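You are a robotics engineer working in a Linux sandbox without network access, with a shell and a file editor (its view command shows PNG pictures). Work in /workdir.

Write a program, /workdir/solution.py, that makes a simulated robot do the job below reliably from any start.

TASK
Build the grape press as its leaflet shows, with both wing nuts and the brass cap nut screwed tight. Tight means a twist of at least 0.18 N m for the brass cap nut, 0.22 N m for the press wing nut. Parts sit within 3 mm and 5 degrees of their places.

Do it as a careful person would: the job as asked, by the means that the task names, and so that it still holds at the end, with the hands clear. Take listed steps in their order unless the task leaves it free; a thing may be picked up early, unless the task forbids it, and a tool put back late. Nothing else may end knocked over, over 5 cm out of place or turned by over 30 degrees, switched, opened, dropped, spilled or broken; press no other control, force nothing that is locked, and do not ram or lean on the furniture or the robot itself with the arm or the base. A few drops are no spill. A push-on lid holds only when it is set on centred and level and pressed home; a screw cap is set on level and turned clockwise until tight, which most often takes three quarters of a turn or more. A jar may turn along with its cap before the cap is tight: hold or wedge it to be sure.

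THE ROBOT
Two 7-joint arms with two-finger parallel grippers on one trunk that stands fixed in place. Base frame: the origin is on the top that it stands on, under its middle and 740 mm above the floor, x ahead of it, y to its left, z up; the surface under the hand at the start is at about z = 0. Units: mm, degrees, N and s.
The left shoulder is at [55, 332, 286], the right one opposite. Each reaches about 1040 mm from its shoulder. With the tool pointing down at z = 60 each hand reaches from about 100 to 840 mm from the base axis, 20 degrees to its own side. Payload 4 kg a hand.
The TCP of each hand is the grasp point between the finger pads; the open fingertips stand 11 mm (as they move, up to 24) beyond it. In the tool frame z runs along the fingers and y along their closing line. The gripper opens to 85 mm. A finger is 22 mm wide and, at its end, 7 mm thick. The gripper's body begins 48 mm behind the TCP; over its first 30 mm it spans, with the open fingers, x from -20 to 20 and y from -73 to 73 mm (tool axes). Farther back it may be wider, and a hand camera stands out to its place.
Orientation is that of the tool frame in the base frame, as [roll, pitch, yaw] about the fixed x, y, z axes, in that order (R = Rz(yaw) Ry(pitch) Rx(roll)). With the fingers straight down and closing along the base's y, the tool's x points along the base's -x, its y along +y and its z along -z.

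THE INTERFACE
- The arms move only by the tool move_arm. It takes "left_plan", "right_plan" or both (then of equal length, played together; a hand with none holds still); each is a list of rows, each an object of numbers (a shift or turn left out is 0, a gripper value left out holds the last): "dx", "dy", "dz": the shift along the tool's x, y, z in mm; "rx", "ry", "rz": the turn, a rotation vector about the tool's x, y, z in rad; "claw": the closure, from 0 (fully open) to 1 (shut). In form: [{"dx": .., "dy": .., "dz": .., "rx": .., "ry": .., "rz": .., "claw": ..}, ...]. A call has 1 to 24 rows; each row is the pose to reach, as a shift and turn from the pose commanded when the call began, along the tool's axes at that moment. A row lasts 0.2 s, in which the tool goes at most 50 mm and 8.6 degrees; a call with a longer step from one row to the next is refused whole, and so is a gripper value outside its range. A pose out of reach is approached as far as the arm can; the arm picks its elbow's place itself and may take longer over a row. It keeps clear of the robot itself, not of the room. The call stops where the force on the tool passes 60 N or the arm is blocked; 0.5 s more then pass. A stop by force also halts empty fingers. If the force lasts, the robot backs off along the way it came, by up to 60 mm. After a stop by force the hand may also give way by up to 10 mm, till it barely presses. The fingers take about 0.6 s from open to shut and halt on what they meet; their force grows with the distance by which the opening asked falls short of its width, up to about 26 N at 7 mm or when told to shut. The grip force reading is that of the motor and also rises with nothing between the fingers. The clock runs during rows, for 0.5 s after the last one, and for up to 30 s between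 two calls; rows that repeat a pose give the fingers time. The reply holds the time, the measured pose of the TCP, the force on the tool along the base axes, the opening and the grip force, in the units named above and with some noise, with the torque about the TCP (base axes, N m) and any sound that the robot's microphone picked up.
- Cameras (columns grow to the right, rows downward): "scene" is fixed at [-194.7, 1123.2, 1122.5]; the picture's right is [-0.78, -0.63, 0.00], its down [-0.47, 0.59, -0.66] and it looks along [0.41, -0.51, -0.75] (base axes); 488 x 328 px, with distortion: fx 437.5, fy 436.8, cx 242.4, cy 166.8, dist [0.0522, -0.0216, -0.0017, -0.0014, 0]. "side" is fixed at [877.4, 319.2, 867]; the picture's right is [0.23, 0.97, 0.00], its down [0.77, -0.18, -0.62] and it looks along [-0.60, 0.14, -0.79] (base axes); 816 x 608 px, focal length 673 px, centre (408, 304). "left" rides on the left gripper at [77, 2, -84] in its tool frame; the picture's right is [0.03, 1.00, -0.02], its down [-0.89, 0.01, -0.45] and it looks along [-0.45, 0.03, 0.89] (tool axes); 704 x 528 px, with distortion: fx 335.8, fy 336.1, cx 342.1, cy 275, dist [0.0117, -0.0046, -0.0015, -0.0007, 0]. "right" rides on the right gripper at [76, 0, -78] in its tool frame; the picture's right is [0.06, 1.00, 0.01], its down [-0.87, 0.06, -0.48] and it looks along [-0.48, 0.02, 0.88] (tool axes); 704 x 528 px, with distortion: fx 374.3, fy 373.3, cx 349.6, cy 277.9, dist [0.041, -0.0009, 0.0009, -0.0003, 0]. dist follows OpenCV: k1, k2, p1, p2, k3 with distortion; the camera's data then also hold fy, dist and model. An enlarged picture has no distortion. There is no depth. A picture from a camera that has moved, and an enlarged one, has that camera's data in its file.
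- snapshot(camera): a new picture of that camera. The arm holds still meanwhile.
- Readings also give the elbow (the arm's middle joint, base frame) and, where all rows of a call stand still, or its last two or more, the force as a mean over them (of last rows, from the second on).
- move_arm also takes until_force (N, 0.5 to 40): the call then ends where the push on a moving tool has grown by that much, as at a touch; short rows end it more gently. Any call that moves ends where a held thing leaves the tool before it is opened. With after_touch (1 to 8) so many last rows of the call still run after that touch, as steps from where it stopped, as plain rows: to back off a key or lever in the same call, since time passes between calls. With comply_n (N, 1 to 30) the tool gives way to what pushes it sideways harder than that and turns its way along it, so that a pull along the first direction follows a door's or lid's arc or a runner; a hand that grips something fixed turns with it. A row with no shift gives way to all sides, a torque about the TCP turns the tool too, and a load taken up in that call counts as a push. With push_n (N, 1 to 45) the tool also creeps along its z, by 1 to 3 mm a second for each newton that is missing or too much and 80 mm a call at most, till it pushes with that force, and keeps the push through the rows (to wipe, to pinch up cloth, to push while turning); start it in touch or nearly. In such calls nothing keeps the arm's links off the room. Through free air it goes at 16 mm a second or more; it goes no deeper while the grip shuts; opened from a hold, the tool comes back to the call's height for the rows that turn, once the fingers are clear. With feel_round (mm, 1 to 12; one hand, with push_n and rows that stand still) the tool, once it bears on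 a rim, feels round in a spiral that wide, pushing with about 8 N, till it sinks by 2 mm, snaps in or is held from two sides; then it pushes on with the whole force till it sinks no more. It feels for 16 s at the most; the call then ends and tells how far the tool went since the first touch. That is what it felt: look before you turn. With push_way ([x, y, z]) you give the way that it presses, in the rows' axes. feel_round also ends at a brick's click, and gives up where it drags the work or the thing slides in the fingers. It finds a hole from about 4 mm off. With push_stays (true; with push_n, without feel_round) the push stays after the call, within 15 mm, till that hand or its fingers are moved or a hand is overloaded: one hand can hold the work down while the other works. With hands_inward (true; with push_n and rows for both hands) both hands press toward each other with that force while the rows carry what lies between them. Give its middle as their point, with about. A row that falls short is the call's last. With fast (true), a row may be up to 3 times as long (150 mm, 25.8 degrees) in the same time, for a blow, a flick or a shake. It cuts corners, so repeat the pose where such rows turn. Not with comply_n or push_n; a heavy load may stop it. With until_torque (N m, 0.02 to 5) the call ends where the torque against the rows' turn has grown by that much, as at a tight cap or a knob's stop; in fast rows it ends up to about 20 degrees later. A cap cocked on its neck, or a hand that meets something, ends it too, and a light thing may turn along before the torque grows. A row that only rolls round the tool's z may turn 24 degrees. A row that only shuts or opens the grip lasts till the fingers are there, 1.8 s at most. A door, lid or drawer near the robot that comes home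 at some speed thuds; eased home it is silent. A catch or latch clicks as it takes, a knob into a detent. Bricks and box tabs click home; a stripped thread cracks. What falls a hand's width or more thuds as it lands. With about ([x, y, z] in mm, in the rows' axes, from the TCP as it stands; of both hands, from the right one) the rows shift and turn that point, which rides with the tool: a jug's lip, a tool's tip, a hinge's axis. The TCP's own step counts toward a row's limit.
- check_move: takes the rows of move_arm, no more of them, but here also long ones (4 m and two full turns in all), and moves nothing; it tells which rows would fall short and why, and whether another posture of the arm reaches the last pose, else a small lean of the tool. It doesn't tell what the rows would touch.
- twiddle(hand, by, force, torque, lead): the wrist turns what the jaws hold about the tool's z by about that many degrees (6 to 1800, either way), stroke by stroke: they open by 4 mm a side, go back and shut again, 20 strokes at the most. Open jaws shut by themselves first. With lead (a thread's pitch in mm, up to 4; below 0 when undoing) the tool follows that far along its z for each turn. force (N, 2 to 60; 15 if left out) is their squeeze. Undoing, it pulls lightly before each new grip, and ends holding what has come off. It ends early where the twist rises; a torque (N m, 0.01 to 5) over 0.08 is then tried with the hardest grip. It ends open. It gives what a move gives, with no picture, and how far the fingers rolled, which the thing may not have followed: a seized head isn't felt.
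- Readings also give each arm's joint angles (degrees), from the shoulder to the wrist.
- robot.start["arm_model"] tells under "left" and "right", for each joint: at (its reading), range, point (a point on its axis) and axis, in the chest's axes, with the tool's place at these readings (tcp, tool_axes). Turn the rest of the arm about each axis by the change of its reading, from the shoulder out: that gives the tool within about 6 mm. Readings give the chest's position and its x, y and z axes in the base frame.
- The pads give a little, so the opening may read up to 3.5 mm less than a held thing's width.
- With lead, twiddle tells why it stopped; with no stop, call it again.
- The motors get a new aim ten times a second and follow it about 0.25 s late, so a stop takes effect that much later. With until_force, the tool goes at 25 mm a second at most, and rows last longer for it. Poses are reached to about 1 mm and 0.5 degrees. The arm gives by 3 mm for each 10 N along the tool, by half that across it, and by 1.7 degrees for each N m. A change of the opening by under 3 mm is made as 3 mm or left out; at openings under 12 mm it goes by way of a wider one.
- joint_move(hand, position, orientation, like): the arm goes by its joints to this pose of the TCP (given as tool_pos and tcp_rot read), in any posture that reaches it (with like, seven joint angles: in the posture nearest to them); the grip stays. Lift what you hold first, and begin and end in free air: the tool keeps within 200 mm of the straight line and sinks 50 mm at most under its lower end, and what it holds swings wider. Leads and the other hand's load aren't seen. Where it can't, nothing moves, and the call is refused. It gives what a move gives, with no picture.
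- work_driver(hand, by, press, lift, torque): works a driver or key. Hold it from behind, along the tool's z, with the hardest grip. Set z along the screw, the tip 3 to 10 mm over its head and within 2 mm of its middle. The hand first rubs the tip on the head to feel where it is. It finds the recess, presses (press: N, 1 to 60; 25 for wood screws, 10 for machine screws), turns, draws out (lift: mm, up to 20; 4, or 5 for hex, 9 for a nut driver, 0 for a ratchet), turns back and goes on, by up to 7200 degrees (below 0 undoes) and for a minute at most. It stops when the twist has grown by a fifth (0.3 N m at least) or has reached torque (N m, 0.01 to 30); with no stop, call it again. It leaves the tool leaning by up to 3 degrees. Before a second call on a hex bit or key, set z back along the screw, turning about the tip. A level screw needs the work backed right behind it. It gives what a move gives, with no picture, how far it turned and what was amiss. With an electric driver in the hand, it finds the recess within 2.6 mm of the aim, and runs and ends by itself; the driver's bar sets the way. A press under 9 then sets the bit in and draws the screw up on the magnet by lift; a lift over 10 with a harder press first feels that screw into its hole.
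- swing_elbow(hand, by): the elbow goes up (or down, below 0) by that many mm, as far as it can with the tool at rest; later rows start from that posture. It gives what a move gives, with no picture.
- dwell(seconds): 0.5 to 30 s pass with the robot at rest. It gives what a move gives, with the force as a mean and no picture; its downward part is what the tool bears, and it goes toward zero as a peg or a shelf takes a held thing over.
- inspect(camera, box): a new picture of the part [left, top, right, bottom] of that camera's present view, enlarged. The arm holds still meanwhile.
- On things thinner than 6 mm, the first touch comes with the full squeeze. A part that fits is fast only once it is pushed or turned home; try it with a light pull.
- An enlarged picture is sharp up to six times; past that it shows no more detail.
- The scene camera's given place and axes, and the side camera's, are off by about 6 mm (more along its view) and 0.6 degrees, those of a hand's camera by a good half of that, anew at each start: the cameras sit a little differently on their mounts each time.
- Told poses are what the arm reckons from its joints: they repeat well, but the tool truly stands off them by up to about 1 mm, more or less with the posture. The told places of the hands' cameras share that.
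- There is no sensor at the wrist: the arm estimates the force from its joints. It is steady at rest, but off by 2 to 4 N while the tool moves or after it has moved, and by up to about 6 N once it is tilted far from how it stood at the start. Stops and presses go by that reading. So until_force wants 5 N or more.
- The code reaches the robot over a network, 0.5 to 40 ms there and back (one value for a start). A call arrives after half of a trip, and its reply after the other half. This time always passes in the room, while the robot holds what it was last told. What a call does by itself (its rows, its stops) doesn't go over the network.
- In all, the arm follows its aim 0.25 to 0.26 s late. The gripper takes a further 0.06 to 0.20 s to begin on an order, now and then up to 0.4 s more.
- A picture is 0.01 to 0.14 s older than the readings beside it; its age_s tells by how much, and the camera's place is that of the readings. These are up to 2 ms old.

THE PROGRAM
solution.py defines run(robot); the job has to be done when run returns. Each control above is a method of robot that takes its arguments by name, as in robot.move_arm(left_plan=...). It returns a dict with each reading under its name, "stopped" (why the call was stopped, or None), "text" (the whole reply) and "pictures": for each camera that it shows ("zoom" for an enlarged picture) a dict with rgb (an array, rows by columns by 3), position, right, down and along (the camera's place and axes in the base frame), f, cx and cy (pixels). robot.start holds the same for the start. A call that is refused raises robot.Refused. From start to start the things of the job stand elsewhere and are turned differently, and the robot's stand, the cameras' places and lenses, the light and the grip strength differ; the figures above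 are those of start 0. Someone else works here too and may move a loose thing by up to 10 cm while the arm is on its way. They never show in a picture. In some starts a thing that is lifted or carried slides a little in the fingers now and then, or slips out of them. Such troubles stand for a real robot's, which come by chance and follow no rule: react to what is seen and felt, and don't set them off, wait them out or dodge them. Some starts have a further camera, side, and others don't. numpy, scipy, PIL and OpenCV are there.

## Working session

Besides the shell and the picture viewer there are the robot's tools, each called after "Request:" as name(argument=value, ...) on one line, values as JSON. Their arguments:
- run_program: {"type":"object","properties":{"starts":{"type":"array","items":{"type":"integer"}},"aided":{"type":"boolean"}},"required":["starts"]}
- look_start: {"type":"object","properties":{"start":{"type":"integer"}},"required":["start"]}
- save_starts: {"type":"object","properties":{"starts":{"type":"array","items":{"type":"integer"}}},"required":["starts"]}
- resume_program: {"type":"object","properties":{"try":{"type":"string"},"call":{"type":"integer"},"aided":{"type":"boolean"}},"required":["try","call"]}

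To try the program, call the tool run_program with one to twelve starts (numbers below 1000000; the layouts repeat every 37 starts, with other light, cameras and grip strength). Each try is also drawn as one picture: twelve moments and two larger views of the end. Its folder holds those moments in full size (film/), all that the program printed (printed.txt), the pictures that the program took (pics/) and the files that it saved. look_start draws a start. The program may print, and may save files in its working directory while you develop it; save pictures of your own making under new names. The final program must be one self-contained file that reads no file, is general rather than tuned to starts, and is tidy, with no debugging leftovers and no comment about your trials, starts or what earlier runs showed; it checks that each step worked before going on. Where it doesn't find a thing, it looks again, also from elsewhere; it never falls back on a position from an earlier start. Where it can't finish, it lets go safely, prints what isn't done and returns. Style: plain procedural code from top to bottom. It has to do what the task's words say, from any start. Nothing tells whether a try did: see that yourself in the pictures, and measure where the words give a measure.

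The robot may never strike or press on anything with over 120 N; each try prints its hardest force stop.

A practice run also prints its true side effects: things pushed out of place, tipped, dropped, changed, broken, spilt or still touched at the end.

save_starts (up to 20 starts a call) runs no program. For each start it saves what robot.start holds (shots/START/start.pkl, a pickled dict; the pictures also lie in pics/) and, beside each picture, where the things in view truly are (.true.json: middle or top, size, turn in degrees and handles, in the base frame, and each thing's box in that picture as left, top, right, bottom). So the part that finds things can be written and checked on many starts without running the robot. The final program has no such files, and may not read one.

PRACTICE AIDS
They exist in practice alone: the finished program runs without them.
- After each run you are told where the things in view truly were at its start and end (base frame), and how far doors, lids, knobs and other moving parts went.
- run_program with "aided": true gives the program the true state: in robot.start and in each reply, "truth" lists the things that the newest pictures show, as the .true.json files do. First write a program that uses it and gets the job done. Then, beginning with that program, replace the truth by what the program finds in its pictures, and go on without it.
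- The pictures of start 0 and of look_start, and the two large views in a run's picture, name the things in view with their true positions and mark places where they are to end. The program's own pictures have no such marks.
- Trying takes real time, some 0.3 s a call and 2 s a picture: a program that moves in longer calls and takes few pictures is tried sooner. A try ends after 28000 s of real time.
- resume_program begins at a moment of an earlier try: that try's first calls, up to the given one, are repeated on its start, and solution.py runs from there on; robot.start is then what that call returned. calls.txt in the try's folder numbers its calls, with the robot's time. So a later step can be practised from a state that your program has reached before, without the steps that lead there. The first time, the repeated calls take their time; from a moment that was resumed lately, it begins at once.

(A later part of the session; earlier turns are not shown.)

```bash
cd /workdir && cat src/e_vision.py src/f_survey.py
```

```text
# ---------------------------------------------------------------- pictures

def camera_pose(shot):
    pose = shift(*shot["position"])
    pose[:3, :3] = Rotation.from_matrix(np.transpose([shot["right"], shot["down"], shot["along"]])).as_matrix()
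    return pose


def project(picture, points):
    local = apply(inv(picture.pose), points)
    return picture.centre + picture.focal * local[..., :2] / np.maximum(local[..., 2:], 1)


def inside(picture, pixels, margin):
    return ((pixels > margin) & (pixels < np.array(picture.image.shape[1::-1]) - 1 - margin)).all(-1)


def plan_view(picture, image, corner, cell, counts):
    """An image of the picture's size laid onto the level plane through corner, and where it covers it."""
    lens = np.array([[picture.focal, 0, picture.centre[0]], [0, picture.focal, picture.centre[1]], [0, 0, 1]])
    mapping = lens @ (inv(picture.pose) @ shift(*corner))[:3, [0, 1, 3]] @ np.diag([cell, cell, 1])
    flags = cv2.INTER_LINEAR | cv2.WARP_INVERSE_MAP
    covered = cv2.warpPerspective(np.ones(image.shape[:2], np.uint8), mapping, counts, flags=flags)
    return (cv2.warpPerspective(image, mapping, counts, flags=flags, borderMode=cv2.BORDER_REPLICATE),
            cv2.erode(covered, np.ones((3, 3))))


def edge_field(image):
    """For each pixel, the squared colour gradient as a complex number with twice the gradient's angle."""
    gradient = cv2.Sobel(image, -1, 1, 0, scale=1 / 8) + 1j * cv2.Sobel(image, -1, 0, 1, scale=1 / 8)
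    return np.einsum("ijk,ijk->ij", gradient, gradient)


def sized(job, pose):
    return pose @ np.diag([job.size, job.size, job.size, 1])


def scan(job, picture, name, guess, reach, yaws, cell, count):
    """The poses at the height of the guess, and within reach of it, where the picture has most of a part's edges."""
    form = SHAPES[name]
    rest = sized(job, shift(*-guess[:3, 3]) @ guess)
    points, ways = apply(rest, form.points), form.ways @ guess[:3, :3].T
    eyes = [apply(turn(z=angle), (170, 0, 500)) for angle in range(10, 360, 60)]
    weights = sum(~hidden_by([(form, rest)], points, eye) for eye in eyes) * (abs(ways[:, 2]) < 0.35)
    radius = norm(points[:, :2], axis=1).max() + 2 * cell
    side = fft.next_fast_len(int(2 * (reach + radius) / cell) + 1)
    corner = guess[:3, 3] - (side // 2 * cell, side // 2 * cell, 0)
    image = cv2.GaussianBlur(picture.image, (0, 0), 0.5 * cell * picture.focal / norm((picture.pose - guess)[:3, 3]))
    levels, left = [], weights.copy()
    while len(levels) < 4 and left.sum() > 0.1 * weights.sum():
        near = abs(points[:, 2] - np.unique(points[:, 2].round())[:, None]) < 1.5 * cell
        chosen = near[np.argmax(near @ left)] & (left > 0)
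        view, covered = plan_view(picture, image, corner + (0, 0, points[chosen, 2].mean()), cell, (side, side))
        field = edge_field(view)
        strength = abs(field)
        field *= covered / (strength + cv2.blur(strength, (7, 7)) + 1e-4)
        levels.append((chosen, fft.fft2(field)))
        left[chosen] = 0
    best, best_yaw = np.zeros((2, side, side), np.float32)
    for yaw in yaws:
        spin = np.exp(1j * np.radians(yaw))
        total = 0
        for chosen, spectrum in levels:
            places = points[chosen] @ (1, 1j, 0) * spin / cell
            template = np.zeros((side, side), np.complex64)
            np.add.at(template, (places.imag.round().astype(int), places.real.round().astype(int)),
                      -weights[chosen] * (ways[chosen] @ (1, 1j, 0) * spin) ** 2)
            total = total + spectrum * fft.fft2(template).conj()
        match = fft.ifft2(total).real
        best_yaw[match > best] = yaw
        best = np.maximum(best, match)
    rows, columns = np.nonzero((best == cv2.dilate(best, np.ones((7, 7)))) & (best > 0))
    peaks = [(row, column) for row, column in zip(rows, columns) if max(abs(row - side // 2), abs(column - side // 2)) * cell <= reach]
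    return [shift(*corner + (column * cell, row * cell, 0)) @ turn(z=best_yaw[row, column]) @ shift(*-guess[:3, 3]) @ guess
            for row, column in sorted(peaks, key=lambda peak: -best[peak])[:count]]


def edges_across(picture, pixels, normals, reach):
    """The places and the weights of the picture's edges along each normal."""
    steps = np.arange(-reach - 1, reach + 2)
    spots = pixels[:, None] + steps[:, None] * normals[:, None]
    tangents = normals[:, None, ::-1] * (-1, 1)
    samples = sum(cv2.remap(picture.edges, np.float32(spots + along * tangents), None, cv2.INTER_LINEAR) for along in (-2, 0, 2)) / 3
    doubled = (normals @ (1, 1j))[:, None] ** 2
    across = np.maximum(samples[..., 0] * doubled.real + samples[..., 1] * doubled.imag, 0)
    before, here, after = np.sqrt([across[:, :-2], across[:, 1:-1], across[:, 2:]])
    peak = (here > before) & (here >= after)
    return (steps[1:-1] + peak * 0.5 * (before - after) / np.minimum(before - 2 * here + after, -1e-9),
            peak * (across / (samples[..., 2] + picture.grain))[:, 1:-1] ** 2)


def edges_in_view(job, picture, name, pose, screens):
    """The points and the directions of a part's edges that a picture can show, and their share of all that face it."""
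    form, placing, eye = SHAPES[name], sized(job, pose), picture.pose[:3, 3]
    points, ways = outline(form, apply(inv(placing), eye))
    places = apply(placing, points)
    facing = ~hidden_by([(form, placing)], places, eye)
    seen = facing & inside(picture, project(picture, places), 4)
    seen[seen] = ~hidden_by([picture.fingers, *screens], places[seen], eye)
    return Record(picture=picture, points=points[seen], ways=ways[seen], share=seen.sum() / facing.sum())


def edge_matches(job, view, pose, reach):
    """For each edge point: its normal, its length and how it moves with the pose, and the picture's edges near it."""
    pixels = project(view.picture, apply(sized(job, pose), view.points))
    tangents = (project(view.picture, apply(sized(job, pose), view.points + view.ways / 10)) - pixels) * 10
    lengths = norm(tangents, axis=1) + 1e-12
    normals = tangents[:, ::-1] * (-1, 1) / lengths[:, None]
    slopes = [((project(view.picture, apply(sized(job, nudged(pose, step)), view.points)) - pixels) * normals).sum(1) * 100
              for step in np.eye(6) / 100]
    return normals, lengths, np.transpose(slopes), *edges_across(view.picture, pixels, normals, reach)


def fit(job, pictures, name, guess, spread, slack, screens=()):
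    """Fits a part's edges to the pictures': its pose, how well its edges match and what share of them is in view.

    spread: how far the pose may be from the guess along and about its axes; slack: how far the edges may be;
    screens: the bodies that may hide it."""
    stiffness = np.diag(1 / np.square(np.maximum(spread, 1e-3)))
    pixels_per_mm = pictures[0].focal / norm((pictures[0].pose - guess)[:3, 3])
    finest = max(1.0, 0.25 * pixels_per_mm)
    pose, moved = guess, np.zeros(6)
    for stage, blur in enumerate([*np.geomspace(max(slack * pixels_per_mm, finest), finest, 6), finest]):
        if stage in (0, 4):
            views = [edges_in_view(job, picture, name, pose, screens) for picture in pictures]
            views = [view for view in views if len(view.points) >= 12]
            if not views:
                return Record(pose=guess, score=0.0, share=0.0)
        matches = [edge_matches(job, view, pose, int(3 * blur) + 1) for view in views]
        normals, lengths, slopes, offsets, weights = map(np.concatenate, zip(*matches))
        worth, step = np.minimum(lengths / pixels_per_mm, 1), np.zeros(6)
        for _ in range(5):
            pull = weights * np.exp(-0.5 * ((offsets - (slopes @ step)[:, None]) / blur) ** 2)
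            trust = 0.3 * worth / (pull.sum(1) + 0.3) / blur ** 2
            step = np.linalg.solve(slopes.T @ (slopes * (trust * pull.sum(1))[:, None]) + stiffness,
                                   slopes.T @ (trust * (pull * offsets).sum(1)) - stiffness @ moved)
        pose, moved = nudged(pose, step), moved + step
    bearings = np.array([(np.cos(a), np.sin(a)) for a in np.arange(8) * np.pi / 8])
    owners = np.repeat(np.eye(len(views)), [len(view.points) for view in views], axis=1)
    votes = owners[:, None] * worth * (0.05 + (bearings @ normals.T) ** 4)
    return Record(pose=pose, score=(votes @ pull.max(1) / votes.sum(2)).min(1).mean(),
                  share=sum(view.share for view in views) / len(pictures))


def best_of(sightings):
    return max(sightings, key=lambda sighting: sighting.score)


def fit_round(job, picture, name, guess, spread, screens=()):
    """The best of the fits that begin all round a guess, as a single one may settle on the wrong edges."""
    steps = [side * step for step in np.diag(spread) for side in (-1, 1) if step.max() >= 1]
    return best_of([fit(job, [picture], name, guess, spread, slack, screens) for slack in (0.8, 2)]
                   + [fit(job, [picture], name, nudged(guess, step), spread, 1, screens) for step in steps])


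def locate(job, picture, name, guess, reach, turning, spread, count=3, screens=()):
    """Sightings of a part that is shifted and turned from the guess by up to so much, the best first."""
    part = PARTS[name]
    cell = part.cell if reach > 40 else part.cell / 2
    pitch = np.degrees(2.5 * cell / part.radius)
    steps = int(min(turning, part.period / 2) / pitch + 0.5)
    poses = scan(job, picture, name, guess, reach, np.arange(-steps, steps + 1) * pitch, cell, count)
    sightings = [fit(job, [picture], name, pose, spread, cell, screens) for pose in poses or [guess]]
    sightings.sort(key=lambda sighting: -sighting.score)
    if part.lookalike and turning > part.lookalike and sightings[0].score > part.sure / 2:
        turned = [fit(job, [picture], name, sightings[0].pose @ turn(z=yaw), spread, cell, screens)
                  for yaw in range(0, part.period, part.lookalike)]
        sightings[0] = best_of(turned)
    return sightings


def take_picture(job, hand, frame):
    shot = job.robot.inspect(camera=hand, box=[int(edge) for edge in frame])["pictures"]["zoom"]
    image = cv2.GaussianBlur(np.log(np.float32(shot["rgb"]) + 20), (0, 0), 0.8)
    field = edge_field(image)
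    tool = camera_pose(shot) @ inv(job.cameras[hand].told)
    return Record(tool=tool, pose=tool @ job.cameras[hand].mount, focal=shot["f"], centre=np.array([shot["cx"], shot["cy"]]),
                  image=image, edges=np.dstack([field.real, field.imag, abs(field)]), grain=4 * np.median(abs(field)) + 2e-5,
                  frame=frame, fingers=(fingers(round(opening(job, hand))), tool))


def seen_at(job, hand, tool, points):
    """Where points show in a hand camera's whole view, as shares of its width and height."""
    camera = job.cameras[hand]
    return project(Record(pose=tool @ camera.mount, focal=camera.focal, centre=camera.centre), points) / camera.frame


def look(job, hand, point, radius):
    """An enlarged picture of what lies within a radius of a point."""
    camera, tool = job.cameras[hand], tool_pose(job, hand)
    depth = apply(inv(tool @ camera.mount), point)[2]
    half = np.clip(camera.focal * radius / max(depth, 1) / camera.frame[1], 1 / 12, 1 / 2)
    middle = np.clip(seen_at(job, hand, tool, point), half, 1 - half)
    return take_picture(job, hand, np.r_[(middle - half) * camera.frame, (middle + half) * camera.frame])


# ---------------------------------------------------------------- finding things

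class Stuck(Exception):
    """The job can't go on."""


LOOSE_PARTS = {"full rack": 1, "crossbar": 1, "hoop": 1, "strainer": 1, "handle": 1, "wing nut": 2, "washer": 2, "cap nut": 1}
ON_TABLE = (5, 5, 0.7, 0.1, 0.1, 10)
IN_RACK = (3, 3, 0.7, 1.5, 1.5, 8)
MAP_CELL, MAP_SIDE = 3, 400


def placed_on(job, pose, seat):
    """The pose of a seat that is given at nominal size in the frame of another pose."""
    return sized(job, pose) @ seat @ inv(sized(job, np.eye(4)))


def bodies(job, but=()):
    return [(SHAPES[thing.name], sized(job, thing.pose)) for thing in job.things if not any(thing is other for other in but)]


def named(job, name):
    return [thing for thing in job.things if thing.name == name]


def leanings(pose):
    """A stave's pose, and those that it takes when it tips against either wall of its pocket."""
    return [pose @ shift(z=12) @ turn(x=angle) @ shift(z=-12) for angle in (0, -5, 5)]


def apart(a, b):
    return norm(a[:2, 3] - b[:2, 3])


def off_robot(hand, tool):
    """Whether a pose high over the table keeps the hand and the wrist well away from the robot's columns."""
    return all(norm(point[:2] - SHOULDER[hand][:2]) > 190 and (point[0] > 200 or point[1] * SIDE[hand] > 450 and point[0] > -100)
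               for point in apply(tool, [(0, 0, 0), (0, 0, -WRIST_TO_TCP)]))


def spots_round(centre, radius, spacing):
    steps = np.arange(-radius, radius + 1, spacing)
    return np.array([centre + (x, y, 0) for x in steps for y in steps if np.hypot(x, y) <= radius and centre[0] + x > -110])


def sweep(job, centre, radius):
    """Yields pictures, from places not used before, that together show the table round a point."""
    spots = spots_round(centre, radius, radius / 10)
    views = []
    for view in itertools.product(SIDE, range(-75, 111, 15), (300, 420, 540), range(-150, 151, 60)):
        hand, bearing, distance, twist = view
        tool = from_polar(hand, (bearing * SIDE[hand], distance, 400, 0, 0, twist))
        if off_robot(hand, tool) and view not in job.views_used[-30:]:
            views.append((view, tool, (abs(seen_at(job, hand, tool, spots) - (0.5, 0.31)) < (0.42, 0.23)).all(1)))
    wanted = 2 - norm(spots - centre, axis=1) / radius
    while True:
        view, tool, shown = max(views, key=lambda entry: wanted @ entry[2] * (1 if entry[0][0] == job.hand else 0.6))
        if wanted @ shown < 4:
            return
        wanted[shown] = 0
        job.views_used.append(view)
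        visit(job, view[0], tool)
        width, height = job.cameras[view[0]].frame
        for left in (0, 0.375 * width):
            yield take_picture(job, view[0], (left, 0, left + 0.625 * width, 0.625 * height))


def aim_of(picture, height):
    """The pose on a level plane that the middle of a picture shows."""
    ray = picture.pose[:3, :3] @ (*(np.array(picture.image.shape[1::-1]) / 2 - picture.centre) / picture.focal, 1)
    return shift(*picture.pose[:3, 3] + ray * (height - picture.pose[2, 3]) / ray[2])


def views_of(job, hands, point, count):
    """Hands and tool poses that show a point: the steepest view first, then each as unlike the others as can be."""
    options = []
    leans = [np.eye(4)] + [turn(22 * np.cos(a), 22 * np.sin(a)) for a in np.arange(8) * np.pi / 4]
    for hand, lean, yaw, aside in itertools.product(hands, leans, range(0, 360, 40), (-0.45, 0, 0.45)):
        mount = job.cameras[hand].mount
        for depth in range(330, 750, 50):
            tool = shift(*point) @ lean @ turn(z=yaw) @ DOWN @ shift(*-apply(mount, depth * np.array([aside, -0.3, 1])))
            if tool[2, 3] > TRAVEL_HEIGHT and leeway(hand, tool) > 3 and off_robot(hand, tool):
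                eye = (tool @ mount)[:3, 3] - point
                options.append(Record(view=(hand, tool), effort=norm(eye[:2]) + depth + 600 + 150 * (hand != job.hand),
                                      traits=np.r_[tool[:2, 0], 3 * tool[:2, 2], eye[:2] / 250, 2 * aside]))
                break
    chosen = sorted(options, key=lambda option: option.effort)[:1]
    while 0 < len(chosen) < min(count, len(options)):
        chosen.append(max(options, key=lambda option: min(norm(option.traits - other.traits) for other in chosen) / option.effort))
    return [option.view for option in chosen]


def find_base(job):
    """Finds the press's base roughly, starting where the scene camera points."""
    scene = camera_pose(job.robot.start["pictures"]["scene"])
    centre = scene[:3, 3] - scene[:3, 2] * scene[2, 3] / scene[2, 2]
    centre[:2] = np.clip(centre[:2], (200, -500), (450, 500))
    for picture in itertools.chain.from_iterable(sweep(job, centre, radius) for radius in (300, 400, 800)):
        for job.size in (0.95, 1.03):
            best = locate(job, picture, "base", aim_of(picture, 0), 330, 180, (20, 20, 25, 0.4, 0.4, 5), 2)[0]
            if best.score > PARTS["base"].sure and best.share > 0.6:
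                eye = picture.pose[:3, 3]
                stretch = eye[2] / (eye[2] - best.pose[2, 3])
                job.size *= stretch
                job.base.pose = shift(*eye + (best.pose[:3, 3] - eye) * stretch) @ turn(z=yaw_of(best.pose))
                return
    raise Stuck("the base was not found")


def adjust(job, sightings):
    """Finds the base's pose, the kit's size and the cameras' mounts that best explain the sightings; tells the misfit."""
    def unpack(values):
        mounts = {hand: nudged(job.cameras[hand].told, step) for hand, step in zip(SIDE, values[5:].reshape(2, 6))}
        return job.base.pose @ shift(*values[:3]) @ turn(z=values[3]), 1 + values[4] / 100, mounts

    def misfits(values):
        base, stretch, mounts = unpack(values)
        errors = [inv(tool) @ base @ inv(shift(*seen[:3, 3] * (stretch - 1)) @ seen) @ inv(mounts[hand]) for hand, tool, seen in sightings]
        return np.concatenate([np.r_[error[:3, 3] / 0.5, turn_of(error) / 0.07] for error in errors]
                              + [values[5:] / np.tile(np.repeat((6, 0.5), 3), 2)])

    solution = least_squares(misfits, np.zeros(17), loss="soft_l1")
    job.base.pose, stretch, mounts = unpack(solution.x)
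    job.size *= stretch
    for hand in SIDE:
        job.cameras[hand].mount = mounts[hand]
    return np.median(abs(solution.fun))


def calibrate(job):
    """Looks at the base from many sides to learn its pose, the kit's size and how the hand cameras truly sit."""
    middle = apply(job.base.pose, (0, 0, 75))
    pictures = []
    for hand in sorted(SIDE, key=lambda hand: hand != job.hand):
        for _, tool in sorted(views_of(job, [hand], middle, 7), key=lambda view: posture(*view)[3]):
            visit(job, hand, tool)
            pictures.append((hand, look(job, hand, middle, 150)))
    for heights in ((-15, 0, 15), (0,)):
        sightings = []
        for hand, picture in pictures:
            picture.pose = picture.tool @ job.cameras[hand].mount
            best = best_of(locate(job, picture, "base", shift(z=z) @ job.base.pose, 41, 3, (15, 15, 15, 1, 1, 3), 2)[0] for z in heights)
            if best.score > PARTS["base"].sure:
                sightings.append((hand, picture.tool, inv(picture.pose) @ best.pose))
        if len(sightings) < 5:
            return False
        misfit = adjust(job, sightings)
    return misfit < 2


def add_to_map(job, layers, picture):
    """Adds up, seen from above: the number of views, the rise from table to paper colour, and the sharp edges."""
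    corner, counts = job.base.pose[:3, 3] - np.array([1, 1, 0]) * MAP_SIDE * MAP_CELL / 2, (MAP_SIDE, MAP_SIDE)
    pale, covered = plan_view(picture, cv2.medianBlur(picture.image @ np.float32([-1, 0, 2]), 5), corner, MAP_CELL, counts)
    pale = cv2.morphologyEx(pale, cv2.MORPH_CLOSE, np.ones((5, 5)))
    rise = cv2.Sobel(pale, -1, 1, 0) + 1j * cv2.Sobel(pale, -1, 0, 1)
    sharp = abs(edge_field(cv2.morphologyEx(picture.image, cv2.MORPH_CLOSE, np.ones((9, 9))))) > 0.005
    sharp = plan_view(picture, cv2.dilate(np.uint8(sharp), np.ones((15, 15))), corner + (0, 0, 20), MAP_CELL, counts)[0]
    layers += covered * np.array([covered, rise / (abs(rise) + 2), sharp])


def read_map(job, layers):
    """Finds the leaflet by its lower edge, which faces the base, and the patches where other things lie."""
    views, half = layers[0].real, MAP_SIDE // 2
    across, along = np.meshgrid(*[(np.arange(MAP_SIDE) - half) * MAP_CELL] * 2)
    edges = []
    for yaw in range(0, 360, 2):
        rise = (layers[1] * np.exp(-1j * np.radians(yaw))).real / (views + 0.5)
        rise = cv2.warpAffine(rise, cv2.getRotationMatrix2D((half, half), yaw, 1), rise.shape)
        rise = cv2.blur(rise, (3, 400 // MAP_CELL)) * (across > 130) * (np.hypot(across, along) < 450)
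        edges.append((rise.max(), yaw, across.flat[rise.argmax()], along.flat[rise.argmax()]))
    _, yaw, x, y = max(edges)
    job.leaflet = shift(*job.base.pose[:3, 3]) @ turn(z=yaw) @ shift(x, y)
    busy = cv2.morphologyEx(np.uint8(layers[2].real > 0.55 * views), cv2.MORPH_CLOSE, np.ones((5, 5)))
    busy = cv2.morphologyEx(busy, cv2.MORPH_OPEN, cv2.getStructuringElement(cv2.MORPH_ELLIPSE, (21, 21)))[::3, ::3] > 0
    job.clutter = job.base.pose[:3, 3] + np.dstack([across, along, 0 * along])[::3, ::3][busy]


def is_on(job, thing, pose, margin):
    """Whether a pose lies within a margin of a thing's footprint."""
    return (SHAPES[thing.name].footprint @ (*apply(inv(sized(job, thing.pose)), pose[:3, 3])[:2], 1)).max() < margin


def is_taken(job, pose, things):
    """Whether a sighting falls on the leaflet, the robot or one of these things."""
    x, y, _ = apply(inv(job.leaflet), pose[:3, 3])
    return (0 < x < 400 and abs(y) < 190 or norm(COLUMNS.points[:, :2] - pose[:2, 3], axis=1).min() < 5
            or any(is_on(job, thing, pose, 8) for thing in things))


def sightings_in(job, picture, name):
    part = PARTS[name]
    found = locate(job, picture, name, aim_of(picture, job.base.pose[2, 3]), 330, 180, ON_TABLE, 6 if part.radius < 65 else 2)
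    return [sighting for sighting in found if sighting.score > part.sure and sighting.share > (0.95 if part.radius < 65 else 0.6)]


def survey(job):
    """Finds all the loose parts, and what else stands round the base."""
    layers = np.zeros((3, MAP_SIDE, MAP_SIDE), complex)
    sightings = {name: [] for name in LOOSE_PARTS}
    for radius in (480, 480, 560, 700):
        for picture in sweep(job, job.base.pose[:3, 3], radius):
            add_to_map(job, layers, picture)
            for name in LOOSE_PARTS:
                sightings[name] += sightings_in(job, picture, name)
        read_map(job, layers)
        job.things, missing = [job.base], []
        for name, count in LOOSE_PARTS.items():
            for sighting in sorted(sightings[name], key=lambda sighting: -sighting.score * sighting.share ** 0.3):
                if count and not is_taken(job, sighting.pose, job.things) and apart(sighting.pose, job.base.pose) < radius + 60:
                    job.things.append(Record(name=name, pose=sighting.pose, seat=None))
                    count -= 1
            missing += [name] * count
        if not missing:
            break
    else:
        raise Stuck("not found: " + ", ".join(missing))
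    for thing in job.things:
        if PARTS[thing.name].radius > 40:
            job.clutter = job.clutter[norm(job.clutter - thing.pose[:3, 3], axis=1) > PARTS[thing.name].radius + 25]


def find_staves(job):
    """Finds the rack and each stave on it. Wood on wood shows poorly, so several views have to agree."""
    rack = named(job, "full rack")[0]
    rack.name, best_score, pictures, guesses, staves = "rack", 0, [], [], []
    for hand, tool in views_of(job, SIDE, apply(rack.pose, (0, 0, 70)), 6):
        visit(job, hand, tool)
        picture = look(job, hand, apply(rack.pose, (0, 0, 70)), 135)
        pictures.append(picture)
        best = locate(job, picture, "full rack", rack.pose, 100, 180, ON_TABLE)[0]
        if best.score > best_score:
            rack.pose, best_score = best.pose, best.score
        screens = bodies(job)
        found = [fit(job, [picture], "stave", guess, IN_RACK, 1.5, screens)
                 for seat in RACK_SEATS for guess in leanings(placed_on(job, rack.pose, seat))]
        found += locate(job, picture, "stave", placed_on(job, rack.pose, shift(z=10)), 125, 12, IN_RACK, 25, screens)
        guesses += [sighting.pose for sighting in found if sighting.score > 0.2 and is_on(job, rack, sighting.pose, 3)]
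        if len(pictures) < 3:
            continue
        agreed, staves = [fit(job, pictures, "stave", guess, IN_RACK, 1, screens) for guess in guesses], []
        for sighting in sorted(agreed, key=lambda sighting: -sighting.score):
            if not any(is_on(job, stave, sighting.pose, 6) for stave in staves):
                staves.append(Record(name="stave", pose=sighting.pose, seat=None, score=sighting.score))
        if len(staves) >= 10 and staves[9].score > 0.24:
            break
    if len(staves) < 10:
        raise Stuck("not all staves were found")
    job.things += staves[:10]
```

```bash
cd /workdir && cat src/g_plan.py src/h_run.py
```

```text
# ---------------------------------------------------------------- choosing grips

HOVER = 85
UNFIT = 1000


@functools.cache
def cloud(name):
    """Points all over a part, for keeping clear of it."""
    points = np.vstack([outline(SHAPES[name], np.array(eye))[0] for eye in ((1e4, 0, 0), (0, 1e4, 0))])
    return points[np.unique((points / 4).round(), axis=0, return_index=True)[1]]


def obstacles(job, but=None):
    leaflet = [(0.55 * z - 5, y, z) for z in range(0, 310, 12) for y in range(-228, 229, 12)]
    return np.vstack([COLUMNS.points, apply(job.leaflet, leaflet)]
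                     + [apply(sized(job, thing.pose), cloud(thing.name)) for thing in job.things if thing is not but])


def clearance(tool, width, points):
    """The distance from the gripper to the nearest of the points that stand higher than its fingertips."""
    lowest = apply(tool, [(x, 0, fingertip(width)) for x in (-11, 11)])[:, 2].min()
    local = apply(inv(tool), points[points[:, 2] > lowest])
    local = local[(abs(local[:, :2]) < (125, 95)).all(1)]
    return min((local @ solid.planes[:, :3].T + solid.planes[:, 3]).max(1).min(initial=20) for solid in fingers(width).solids + WRIST_SOLIDS)


def is_hemmed_in(hand, tool, width):
    """Whether the arm would meet the other arm or the mast at a tool pose, or the gripper would on its way up."""
    shoulder, other = SHOULDER[hand][:2], SHOULDER[hand][:2] * (1, -1)
    arm = np.linspace(shoulder, apply(tool, (0, 0, -WRIST_TO_TCP))[:2], 30)
    if norm(arm - other, axis=1).min() < 115 or norm(arm - (-110, 0), axis=1).min() < 110:
        return True
    points = COLUMNS.points[(norm(COLUMNS.points[:, :2] - tool[:2, 3], axis=1) < 250)
                            & ((norm(COLUMNS.points[:, :2] - shoulder, axis=1) > 100) | (COLUMNS.points[:, 2] < 400))]
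    polar = to_polar(hand, tool)
    return len(points) > 0 and any(clearance(from_polar(hand, raised(hand, polar, height)), width, points) < 0
                                   for height in np.linspace(150, TRAVEL_HEIGHT, 4))


def awkwardness(job, hand, tool, width, points, rise):
    """The cost of working at a tool pose, from which the hand must be able to back off and to rise."""
    lean = lean_of(tool @ DOWN)
    if lean > 52:
        return UNFIT
    poses = [tool, tool @ shift(z=-HOVER), shift(z=rise) @ tool]
    slack = min(leeway(hand, pose) for pose in poses)
    if slack < 0:
        return UNFIT
    gap = min(clearance(pose, width, points) for pose in poses + [tool @ shift(z=-HOVER / 2)])
    if gap < 1 or is_hemmed_in(hand, poses[1], width):
        return UNFIT
    clutter = np.vstack([job.clutter + (0, 0, z) for z in (20, 45)])
    failures = sum(other == hand and norm((pose - tool)[:3] / (0.4, 0.4, 0.2, 30)) < 1.5 for other, pose in job.failed)
    return ((lean / 15) ** 2 + (max(0, 15 - slack) / 10) ** 2 + 20 / gap - 1 + (20 - clearance(tool, width, clutter)) / 15
            + 8 * failures)


def grasps(job, name):
    """All the ways to hold a part: the tool's pose in the part's frame, and the width between the fingers."""
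    for place in PARTS[name].grips:
        width = place.width * job.size
        for yaw, tilt in itertools.product(place.yaws, (0, -10, 10, -20, 20, -32, 32, -45, 45)):
            inset = min(place.room * job.size / (np.cos(np.radians(tilt)) + abs(np.sin(np.radians(tilt)))), 13)
            corner = max(0, 11 - inset) * np.clip(tilt / 25, -1, 1)
            tool = shift(*place.centre * job.size) @ turn(z=yaw) @ turn(y=tilt) @ DOWN @ shift(-corner, 0, inset - fingertip(width))
            yield Record(tool=tool, tilt=tilt, centre=place.centre * job.size, width=width, open=round(width + 14))


def is_started(part, goal):
    """Whether a part that fastens has begun to go onto its seat, so that it must not be lifted."""
    return (part.name == "hoop" or "nut" in part.name) and is_near(part.pose, goal, 16, 360)


def best_plan(job, part, source, goal, screwed=False):
    """The least awkward hand and grasp that take a part from one pose to another. A screwed part needs room to turn."""
    points = obstacles(job, but=part)
    costs = {}

    def cost_at(hand, tool, width, rise):
        key = hand, width, (tool.round(2) + 0).tobytes()
        if key not in costs:
            costs[key] = awkwardness(job, hand, tool, width, points[norm(points[:, :2] - tool[:2, 3], axis=1) < 130 + points[:, 2]], rise)
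        return costs[key]

    goals = [goal @ turn(z=yaw) for yaw in ((0, 180) if PARTS[part.name].period and not screwed else ANY_YAW)]
    if is_started(part, goal) and not screwed:
        goals = [end for end in goals if abs(yaw_of(inv(end) @ source)) <= 90]
    best = Record(cost=UNFIT, part=part)
    for grasp, hand in itertools.product(sorted(grasps(job, part.name), key=lambda grasp: abs(grasp.tilt)), SIDE):
        if screwed and (grasp.tilt or grasp.width > 35) or (grasp.tilt / 15) ** 2 > best.cost:
            continue
        taking = cost_at(hand, source @ grasp.tool, grasp.open, 40) + 0.3 * (hand != job.hand)
        for end in goals:
            if taking < best.cost:
                cost = taking + max(cost_at(hand, end @ turn(z=-angle) @ grasp.tool, grasp.open, PARTS[part.name].hover)
                                    for angle in range(0, 201 if screwed else 1, 40))
                if cost < best.cost:
                    best = Record(cost=cost, part=part, hand=hand, grasp=grasp, goal=end, seat=None)
    return best


def free_places(job, part, goal):
    """Places to set a part down between the hand that is nearest to it and the hand that is nearest to its goal."""
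    if part.name == "stave":
        seats = [placed_on(job, named(job, "rack")[0].pose, seat) for seat in RACK_SEATS]
        return [seat for seat in seats if all(apart(seat, stave.pose) > 30 for stave in named(job, "stave"))]
    points = np.vstack([obstacles(job, but=part), job.clutter])
    among = ConvexHull([thing.pose[:2, 3] for thing in job.things] + [job.leaflet[:2, 3]] + [SHOULDER[hand][:2] for hand in SIDE]).equations
    shoulders = [min(SHOULDER.values(), key=lambda shoulder: norm(shoulder[:2] - pose[:2, 3])) for pose in (part.pose, goal)]

    def cost(spot):
        room = norm(points[:, :2] - spot[:2], axis=1).min() - PARTS[part.name].radius
        stretch = max(abs(norm(shoulder[:2] - spot[:2]) - 480) for shoulder in shoulders)
        return UNFIT if room < 15 or (among @ (*spot[:2], 1)).max() > 0 else (stretch / 130) ** 4 + 60 / room

    spots = sorted(spots_round(job.base.pose[:3, 3], 500, 25), key=cost)[:4]
    yaws = range(0, 180, 45) if PARTS[part.name].period else [0]
    return [shift(*spot) @ turn(z=yaw) for spot in spots if cost(spot) < UNFIT for yaw in yaws]


def plan_for(job, name, seat):
    """How to bring a loose part to a seat, or to a better place on its way there if that is too awkward."""
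    goal, screwed = placed_on(job, job.base.pose, seat), "nut" in name
    loose = [thing for thing in named(job, name) if thing.seat is None]
    loose = [part for part in loose if is_started(part, goal)] or loose
    plans = []
    for part in sorted(loose, key=lambda part: min([apart(part.pose, other.pose) for other in loose if other is not part] + [35])):
        plans.append(best_plan(job, part, part.pose, goal, screwed))
        if plans[-1].cost < 7:
            break
    best = min(plans, key=lambda plan: plan.cost)
    best.seat, least = seat, best.cost
    for part in sorted(loose, key=lambda part: part is not best.part):
        for place in free_places(job, part, goal) if least > 16 else []:
            onward = best_plan(job, part, place, goal, screwed).cost + 8
            if onward < least:
                relay = best_plan(job, part, part.pose, place)
                if relay.cost + onward < least:
                    best, least = relay, relay.cost + onward
    if least >= UNFIT:
        raise Stuck(f"the {name} is out of reach")
    return best


# ---------------------------------------------------------------- keeping track of the parts

ON_SEAT = (2, 2, 0.7, 1.5, 1.5, 3)
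AT_REST = (1.5, 1.5, 0.7, 0.3, 0.3, 2)


def middle_of(job, name, pose):
    return apply(sized(job, pose), SHAPES[name].points.mean(0))


def close_look(job, hand, name, pose):
    return look(job, hand, middle_of(job, name, pose), max(60 if name == "stave" else 45, PARTS[name].radius + 20))


def sight(job, hand, part, spread=None):
    """A close look at a part; tells whether it was seen near its known pose, and corrects that."""
    facts, screens, stave = PARTS[part.name], bodies(job, but=[part]), part.name == "stave"
    picture = close_look(job, hand, part.name, part.pose)
    spread = np.array(spread or (IN_RACK if stave else ON_TABLE)) * (1, 1, 1, 1, 1, facts.period > 0)
    found = locate(job, picture, part.name, part.pose, 6 if stave else 12, 90 if facts.lookalike else 12, spread, 2, screens)
    best = best_of(found + [fit_round(job, picture, part.name, guess, np.minimum(spread, (2, 2, 2, 2, 2, 8)), screens)
                            for guess in (leanings(part.pose) if stave else [part.pose])])
    if best.score < facts.sure or best.share < 0.4:
        return False
    part.pose = best.pose @ turn(z=180 * (abs(yaw_of(inv(part.pose) @ best.pose)) > 90))
    return True


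def sight_held(job, plan):
    """Sinks a little and measures how the part sits in the fingers; it may have slid along the pads and swung between them.

    Only the edges that keep their place in the picture while the hand sinks are the part's."""
    name, hand, screens = plan.part.name, plan.hand, bodies(job, but=[plan.part])
    before = close_look(job, hand, name, tool_pose(job, hand) @ plan.held)
    move(job, hand, shift(z=-30) @ tool_pose(job, hand), 15)
    picture = take_picture(job, hand, before.frame)
    picture.edges = np.where(before.edges[..., 2:] < picture.edges[..., 2:], before.edges, picture.edges)
    firm = 2 if name == "hoop" else 0.5
    twist = 8 if name == "wing nut" else 2 * (PARTS[name].period > 0)
    spread = (2, 2, 1, *((firm, 3) if abs(plan.grasp.tool[1, 1]) > 0.7 else (3, firm)), twist)
    best = fit_round(job, picture, name, picture.tool @ plan.held, spread, screens)
    if best.score < PARTS[name].sure + 0.2:
        pinch = shift(z=fingertip(plan.grasp.width) - 6)
        slides = [pinch @ shift(x, 0, z) @ turn(y=angle) @ inv(pinch) @ plan.held
                  for x, z, angle in itertools.product((-5, 0, 5), (0, 5, 10), range(-16, 17, 8))]
        for held in slides + [plan.held @ turn(z=twist * steps) for steps in (-3, -2, 2, 3)]:
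            slid = fit(job, [picture], name, picture.tool @ held, spread, 2, screens)
            if slid.score > best.score + 0.03:
                best = slid
    if best.score > 0.6 * PARTS[name].sure:
        plan.held = inv(picture.tool) @ best.pose
    return best.score > 0.6 * PARTS[name].sure


def move_base(job, pose):
    """Notes the base's pose, and with it the poses of the parts that sit on it."""
    for thing in job.things:
        if thing.seat is not None:
            thing.pose = placed_on(job, pose, thing.seat)


def sight_seat(job, plan):
    """Measures the goal from where the hand is now, by the thing that takes the part; tells whether that was there."""
    name, on_base = plan.part.name, inv(job.base.pose) @ plan.goal
    host = named(job, "crossbar")[0] if name in ("handle", "cap nut") else job.base
    if plan.seat[2, 3] > 150:
        picture = look(job, plan.hand, plan.goal[:3, 3], PARTS[name].radius + 45)
    else:
        picture = look(job, plan.hand, apply(job.base.pose, (0, 0, 60)), 140)
    screens = bodies(job, but=[host, plan.part]) + [(SHAPES[name], sized(job, picture.tool @ plan.held))]
    best = fit(job, [picture], host.name, host.pose, (1, 1, 0.3, 0.02, 0.02, 0.3), 2, screens)
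    if best.score > PARTS[host.name].sure:
        move_base(job, best.pose @ inv(host.pose) @ job.base.pose)
        plan.goal = job.base.pose @ on_base
    return best.score > PARTS[host.name].sure or best.share < 0.15


def find_again(job, part):
    """Looks for a part that is not where it was, in ever wider circles."""
    others = [thing for thing in job.things if thing is not part and (thing.seat is None or part is not job.base)]
    for radius in (130, 300, 600):
        for picture in sweep(job, np.r_[part.pose[:2, 3], job.base.pose[2, 3]], radius):
            for sighting in sightings_in(job, picture, part.name):
                if not is_taken(job, sighting.pose, others):
                    part.pose = sighting.pose @ turn(z=180 * (abs(yaw_of(inv(part.pose) @ sighting.pose)) > 90))
                    move_base(job, job.base.pose)
                    return
    raise Stuck(f"the {part.name} is lost")


# ---------------------------------------------------------------- handling parts

def holds(job, plan):
    return max(plan.grasp.width - 4, 2) < opening(job, plan.hand) < plan.grasp.width + 3


def take(job, plan):
    """Grips the part, if it still lies where it was planned for."""
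    hand, part, planned = plan.hand, plan.part, plan.part.pose
    if visit(job, hand, part.pose @ plan.grasp.tool @ shift(z=-HOVER)):
        set_opening(job, hand, 85)
        if not sight(job, hand, part):
            find_again(job, part)
            return False
        if not is_near(planned, part.pose, 6, 8):
            return False
        tool = part.pose @ plan.grasp.tool
        set_opening(job, hand, plan.grasp.open)
        if move(job, hand, tool @ shift(z=-35)) and move(job, hand, tool, 5, until_force=12):
            picture = close_look(job, hand, part.name, part.pose)
            best = fit_round(job, picture, part.name, part.pose, AT_REST, bodies(job, but=[part]))
            if best.score > 0.6 * PARTS[part.name].sure:
                plan.source, plan.held = best.pose, inv(picture.tool) @ best.pose
                plan.held[1, 3] -= apply(plan.held, plan.grasp.centre)[1]
                set_opening(job, hand, 0)
                if holds(job, plan):
                    return True
                set_opening(job, hand, plan.grasp.open)
        move(job, hand, tool @ shift(z=-HOVER))
    job.failed.append((hand, part.pose @ plan.grasp.tool))
    return False


def lower(job, plan, goal, lead):
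    """Lowers the held part till it bears on something, eases off, and tells how far it stays above the goal."""
    hand, tool, here = plan.hand, goal @ inv(plan.held), tool_pose(job, plan.hand)
    above = shift(z=(here - tool)[2, 3]) @ tool
    if not follow(job, hand, paced(line(here, above), 15) + paced(line(above, shift(z=lead + 5) @ tool), 15)):
        return UNFIT
    if move(job, hand, shift(z=-1.5) @ tool, 3, until_force=12):
        here = tool_pose(job, hand)
        follow(job, hand, [shift(z=(here - tool)[2, 3] + 1.5) @ here])
    return (tool_pose(job, hand) - tool)[2, 3]


def insert(job, plan):
    """Carries the held part to the press and tells whether it got onto its seat, or is ready to be fastened there."""
    hand, name = plan.hand, plan.part.name
    lead = PARTS[name].lead * job.size
    for go, aside in zip((travel, move, move, move, move), ((0, 0), (0, 1.5), (0, -1.5), (1.5, 0), (-1.5, 0))):
        if not (holds(job, plan) and go(job, hand, shift(z=PARTS[name].hover) @ plan.goal @ inv(plan.held))):
            break
        if not sight_seat(job, plan):
            find_again(job, job.base)
            return False
        if not (holds(job, plan) and sight_held(job, plan)):
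            break
        if name == "hoop" or lower(job, plan, plan.goal @ shift(*aside), lead) < (lead + 3 if "nut" in name else 9):
            return holds(job, plan)
    if holds(job, plan):
        job.failed.append((hand, plan.goal @ plan.grasp.tool))
    return False


def set_down(job, plan, place):
    """Carries the held part to a place on the table or in the rack, and tells whether it stands there."""
    plan.seat, plan.goal = None, place
    hover = shift(z=PARTS[plan.part.name].hover) @ place @ inv(plan.held)
    if not ((visit(job, plan.hand, hover) or is_near(tool_pose(job, plan.hand), hover, 40, 10)) and holds(job, plan)):
        return False
    sight_held(job, plan)
    return lower(job, plan, place, 22 if plan.part.name == "stave" else 5) < 9


def carry(job, plan):
    """Lifts the held part and tells whether it got onto the press; else it is set down on its way there, or put back."""
    inserted, places = False, [plan.source] if plan.seat is not None else [plan.goal, plan.source]
    try:
        move(job, plan.hand, shift(z=40) @ tool_pose(job, plan.hand), 12)
        inserted = plan.seat is not None and insert(job, plan)
    finally:
        for place in places:
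            if inserted or not holds(job, plan) or set_down(job, plan, place):
                break
    return inserted


def let_go(job, plan):
    """Opens the fingers and backs off; tells whether the part was left at its goal or its source, and notes its pose."""
    hand, part = plan.hand, plan.part
    part.pose = tool_pose(job, hand) @ plan.held
    places = [place for place in (plan.goal, plan.source) if apart(part.pose, place) < 20]
    if places and not is_started(part, plan.goal):
        part.pose = places[0] @ turn(z=yaw_of(inv(places[0]) @ part.pose))
    set_opening(job, hand, max(plan.grasp.open, opening(job, hand)))
    if tool_pose(job, hand)[2, 3] < TRAVEL_HEIGHT - HOVER:
        move(job, hand, tool_pose(job, hand) @ shift(z=-HOVER), 25)
    return len(places) > 0


def press_hoop(job, plan):
    """Presses the hoop onto the staves and centres it. Held by one lug, it has to be leaned to its far side and stirred."""
    hand, lug, rows = plan.hand, shift(*plan.grasp.centre), np.arange(1, 97)
    leans = np.interp(rows, (6, 30, 84, 94), (0, 5, 5, 0)) * np.sign(plan.grasp.centre[1])
    stirs = np.interp(rows, (6, 18, 76, 86), (0, 3, 3, 0)) * np.exp(1j * np.pi * rows / 6)
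    for depth in (13.5, 15, 17, 19):
        height = min((tool_pose(job, hand) @ plan.held - plan.goal)[2, 3], 18)
        move(job, hand, shift(z=height) @ plan.goal @ inv(plan.held), 15)
        heights = np.interp(rows, (0, 6, 40, 84, 94), (height, height / 2, -depth, -depth, -1))
        follow(job, hand, [plan.goal @ shift(stir.real, stir.imag, z) @ lug @ turn(x=lean) @ inv(lug) @ inv(plan.held)
                           for z, lean, stir in zip(heights, leans, stirs)], until_force=30)
        picture = close_look(job, hand, "hoop", plan.goal)
        best = best_of(fit_round(job, picture, "hoop", shift(z=z) @ plan.goal, (2, 2, 2, 2, 2, 3)) for z in (0, 5, 10))
        if best.score < PARTS["hoop"].sure:
            return False
        plan.held, height = inv(picture.tool) @ best.pose, (best.pose - plan.goal)[2, 3]
        if height < 1.5 and lean_of(best.pose) < 2:
            if holds(job, plan):
                move(job, hand, shift(z=height) @ plan.goal @ inv(plan.held), 1)
            return True
        if not holds(job, plan):
            break
    return False


def screw_wing_nut(job, plan):
    """Turns the held wing nut down by half turns. It is tight when the torque rises with its wings against the pads."""
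    hand, held = plan.hand, plan.held
    held = turn(z=-wrap(yaw_of(held), 180)) @ shift(*-held[:3, 3]) @ held
    held[:3, 3] = plan.held[:3, 3]
    first = nut = tool_pose(job, hand) @ held
    begin, stops = wrap(yaw_of(inv(nut) @ plan.goal) - 105) + 105, 0
    for _ in range(26):
        angles = np.linspace(0, np.clip(225 - begin, 10, 180), 25)[1:]
        rows = [{"rz": float(np.radians(angle)), "dz": float(STUD_PITCH * angle / 360)} for angle in angles]
        pushing = {"push_n": 6} if nut[2, 3] > first[2, 3] - 1 else {}
        ran = send(job, hand, rows, about=held[:3, 3].tolist(), until_torque=0.6, **pushing)
        set_opening(job, hand, 62)
        picture = look(job, hand, nut[:3, 3], 45)
        unslipped = picture.tool @ held
        best = best_of(fit(job, [picture], "wing nut", unslipped @ turn(z=lag), (2, 2, 2, 1, 1, 8), 1.5) for lag in range(-24, 57, 8))
        if best.score < PARTS["wing nut"].sure:
            return False
        nut, plan.held = best.pose, inv(picture.tool) @ best.pose
        stops = stops + 1 if not ran and yaw_of(inv(unslipped) @ nut) > 24 else 0
        if stops == 2:
            return True
        start = shift(*first[:2, 3], nut[2, 3]) @ turn(z=yaw_of(plan.goal))
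        now, begin = wrap(yaw_of(inv(unslipped) @ start) - 105) + 105, wrap(yaw_of(inv(nut) @ start) - 75, 180) + 75
        way_back = [start @ turn(z=-angle) @ inv(held) for angle in np.linspace(now, begin, 12)]
        follow(job, hand, way_back, fast=True)
        follow(job, hand, way_back[-1:])
        set_opening(job, hand, 0)
    return False


def screw_cap_nut(job, plan):
    """Turns the held cap nut down and tells whether the torque rose."""
    for _ in range(6):
        job.reading = job.robot.twiddle(hand=plan.hand, by=1080, force=20, torque=0.35, lead=SPINDLE_PITCH)
        if "torque asked" in (job.reading["stopped"] or ""):
            return True
    return False


def mount(job, name, seat):
    """Puts a part on its seat, and tries again till it is seen to sit there."""
    fasten = {"hoop": press_hoop, "wing nut": screw_wing_nut, "cap nut": screw_cap_nut}.get(name)
    middle = shift(*SHAPES[name].points.mean(0))
    for _ in range(12):
        plan = plan_for(job, name, seat)
        if not take(job, plan):
            continue
        part = plan.part
        try:
            inserted = plan.seat is not None and is_started(part, plan.goal) or carry(job, plan)
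            fast = not fasten or inserted and fasten(job, plan)
        finally:
            known = let_go(job, plan)
        if not (known and sight(job, plan.hand, part, ON_SEAT if inserted else None)):
            find_again(job, part)
        elif plan.seat is not None and fast:
            turned = plan.goal @ turn(z=yaw_of(inv(plan.goal) @ part.pose))
            if is_near(part.pose @ middle, (turned if "nut" in name else plan.goal) @ middle, 3, 5):
                part.seat = inv(sized(job, job.base.pose)) @ sized(job, turned)
                return
    raise Stuck(f"the {name} could not be fitted")


# ---------------------------------------------------------------- the job

def new_job(robot):
    job = Record(robot=robot, reading=robot.start, cameras={}, size=1.0, things=[], views_used=[], failed=[],
                 base=Record(name="base", pose=None, seat=np.eye(4)))
    for hand in SIDE:
        shot = robot.start["pictures"][hand]
        told = inv(tool_pose(job, hand)) @ camera_pose(shot)
        job.cameras[hand] = Record(told=told, mount=told, focal=shot["f"], centre=np.array([shot["cx"], shot["cy"]]),
                                   frame=np.array(shot["rgb"].shape[1::-1]))
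    job.hand = min(SIDE, key=lambda hand: tool_pose(job, hand)[1, 3] * SIDE[hand])
    return job


def steps(job):
    """The parts and their seats in the leaflet's order. The slots that are hardest to get at are filled first."""
    def stretch(seat):
        return abs(min(apart(placed_on(job, job.base.pose, seat), shift(*shoulder)) for shoulder in SHOULDER.values()) - 480)

    slots = [turn(z=36 * slot) @ shift(SLOT_RADIUS, 0, FLOOR) @ turn(z=90) for slot in range(10)]
    return ([("strainer", shift(z=FLOOR))]
            + [("stave", slot) for slot in slots[::5] + sorted(slots[1:5] + slots[6:], key=stretch, reverse=True)]
            + [("hoop", shift(z=117)), ("crossbar", shift(z=116))]
            + [("washer", shift(side * POST, 0, 176)) for side in (1, -1)]
            + [("wing nut", shift(side * POST, 0, 184)) for side in (1, -1)]
            + [("handle", shift(z=194)), ("cap nut", shift(z=208))])


def run(robot):
    job = new_job(robot)
    try:
        for _ in range(3):
            find_base(job)
            if calibrate(job):
                break
        else:
            raise Stuck("the base could not be measured")
        survey(job)
        find_staves(job)
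        for name, seat in steps(job):
            mount(job, name, seat)
    except (Stuck, robot.Refused) as reason:
        loose = [thing.name for thing in job.things if thing.seat is None and "rack" not in thing.name]
        print(f"Not done, as {reason}. Still to be fitted:", ", ".join(loose) or "all parts")
    for hand in sorted(SIDE, key=lambda hand: hand != job.hand):
        with contextlib.suppress(robot.Refused):
            park(job, hand)
```

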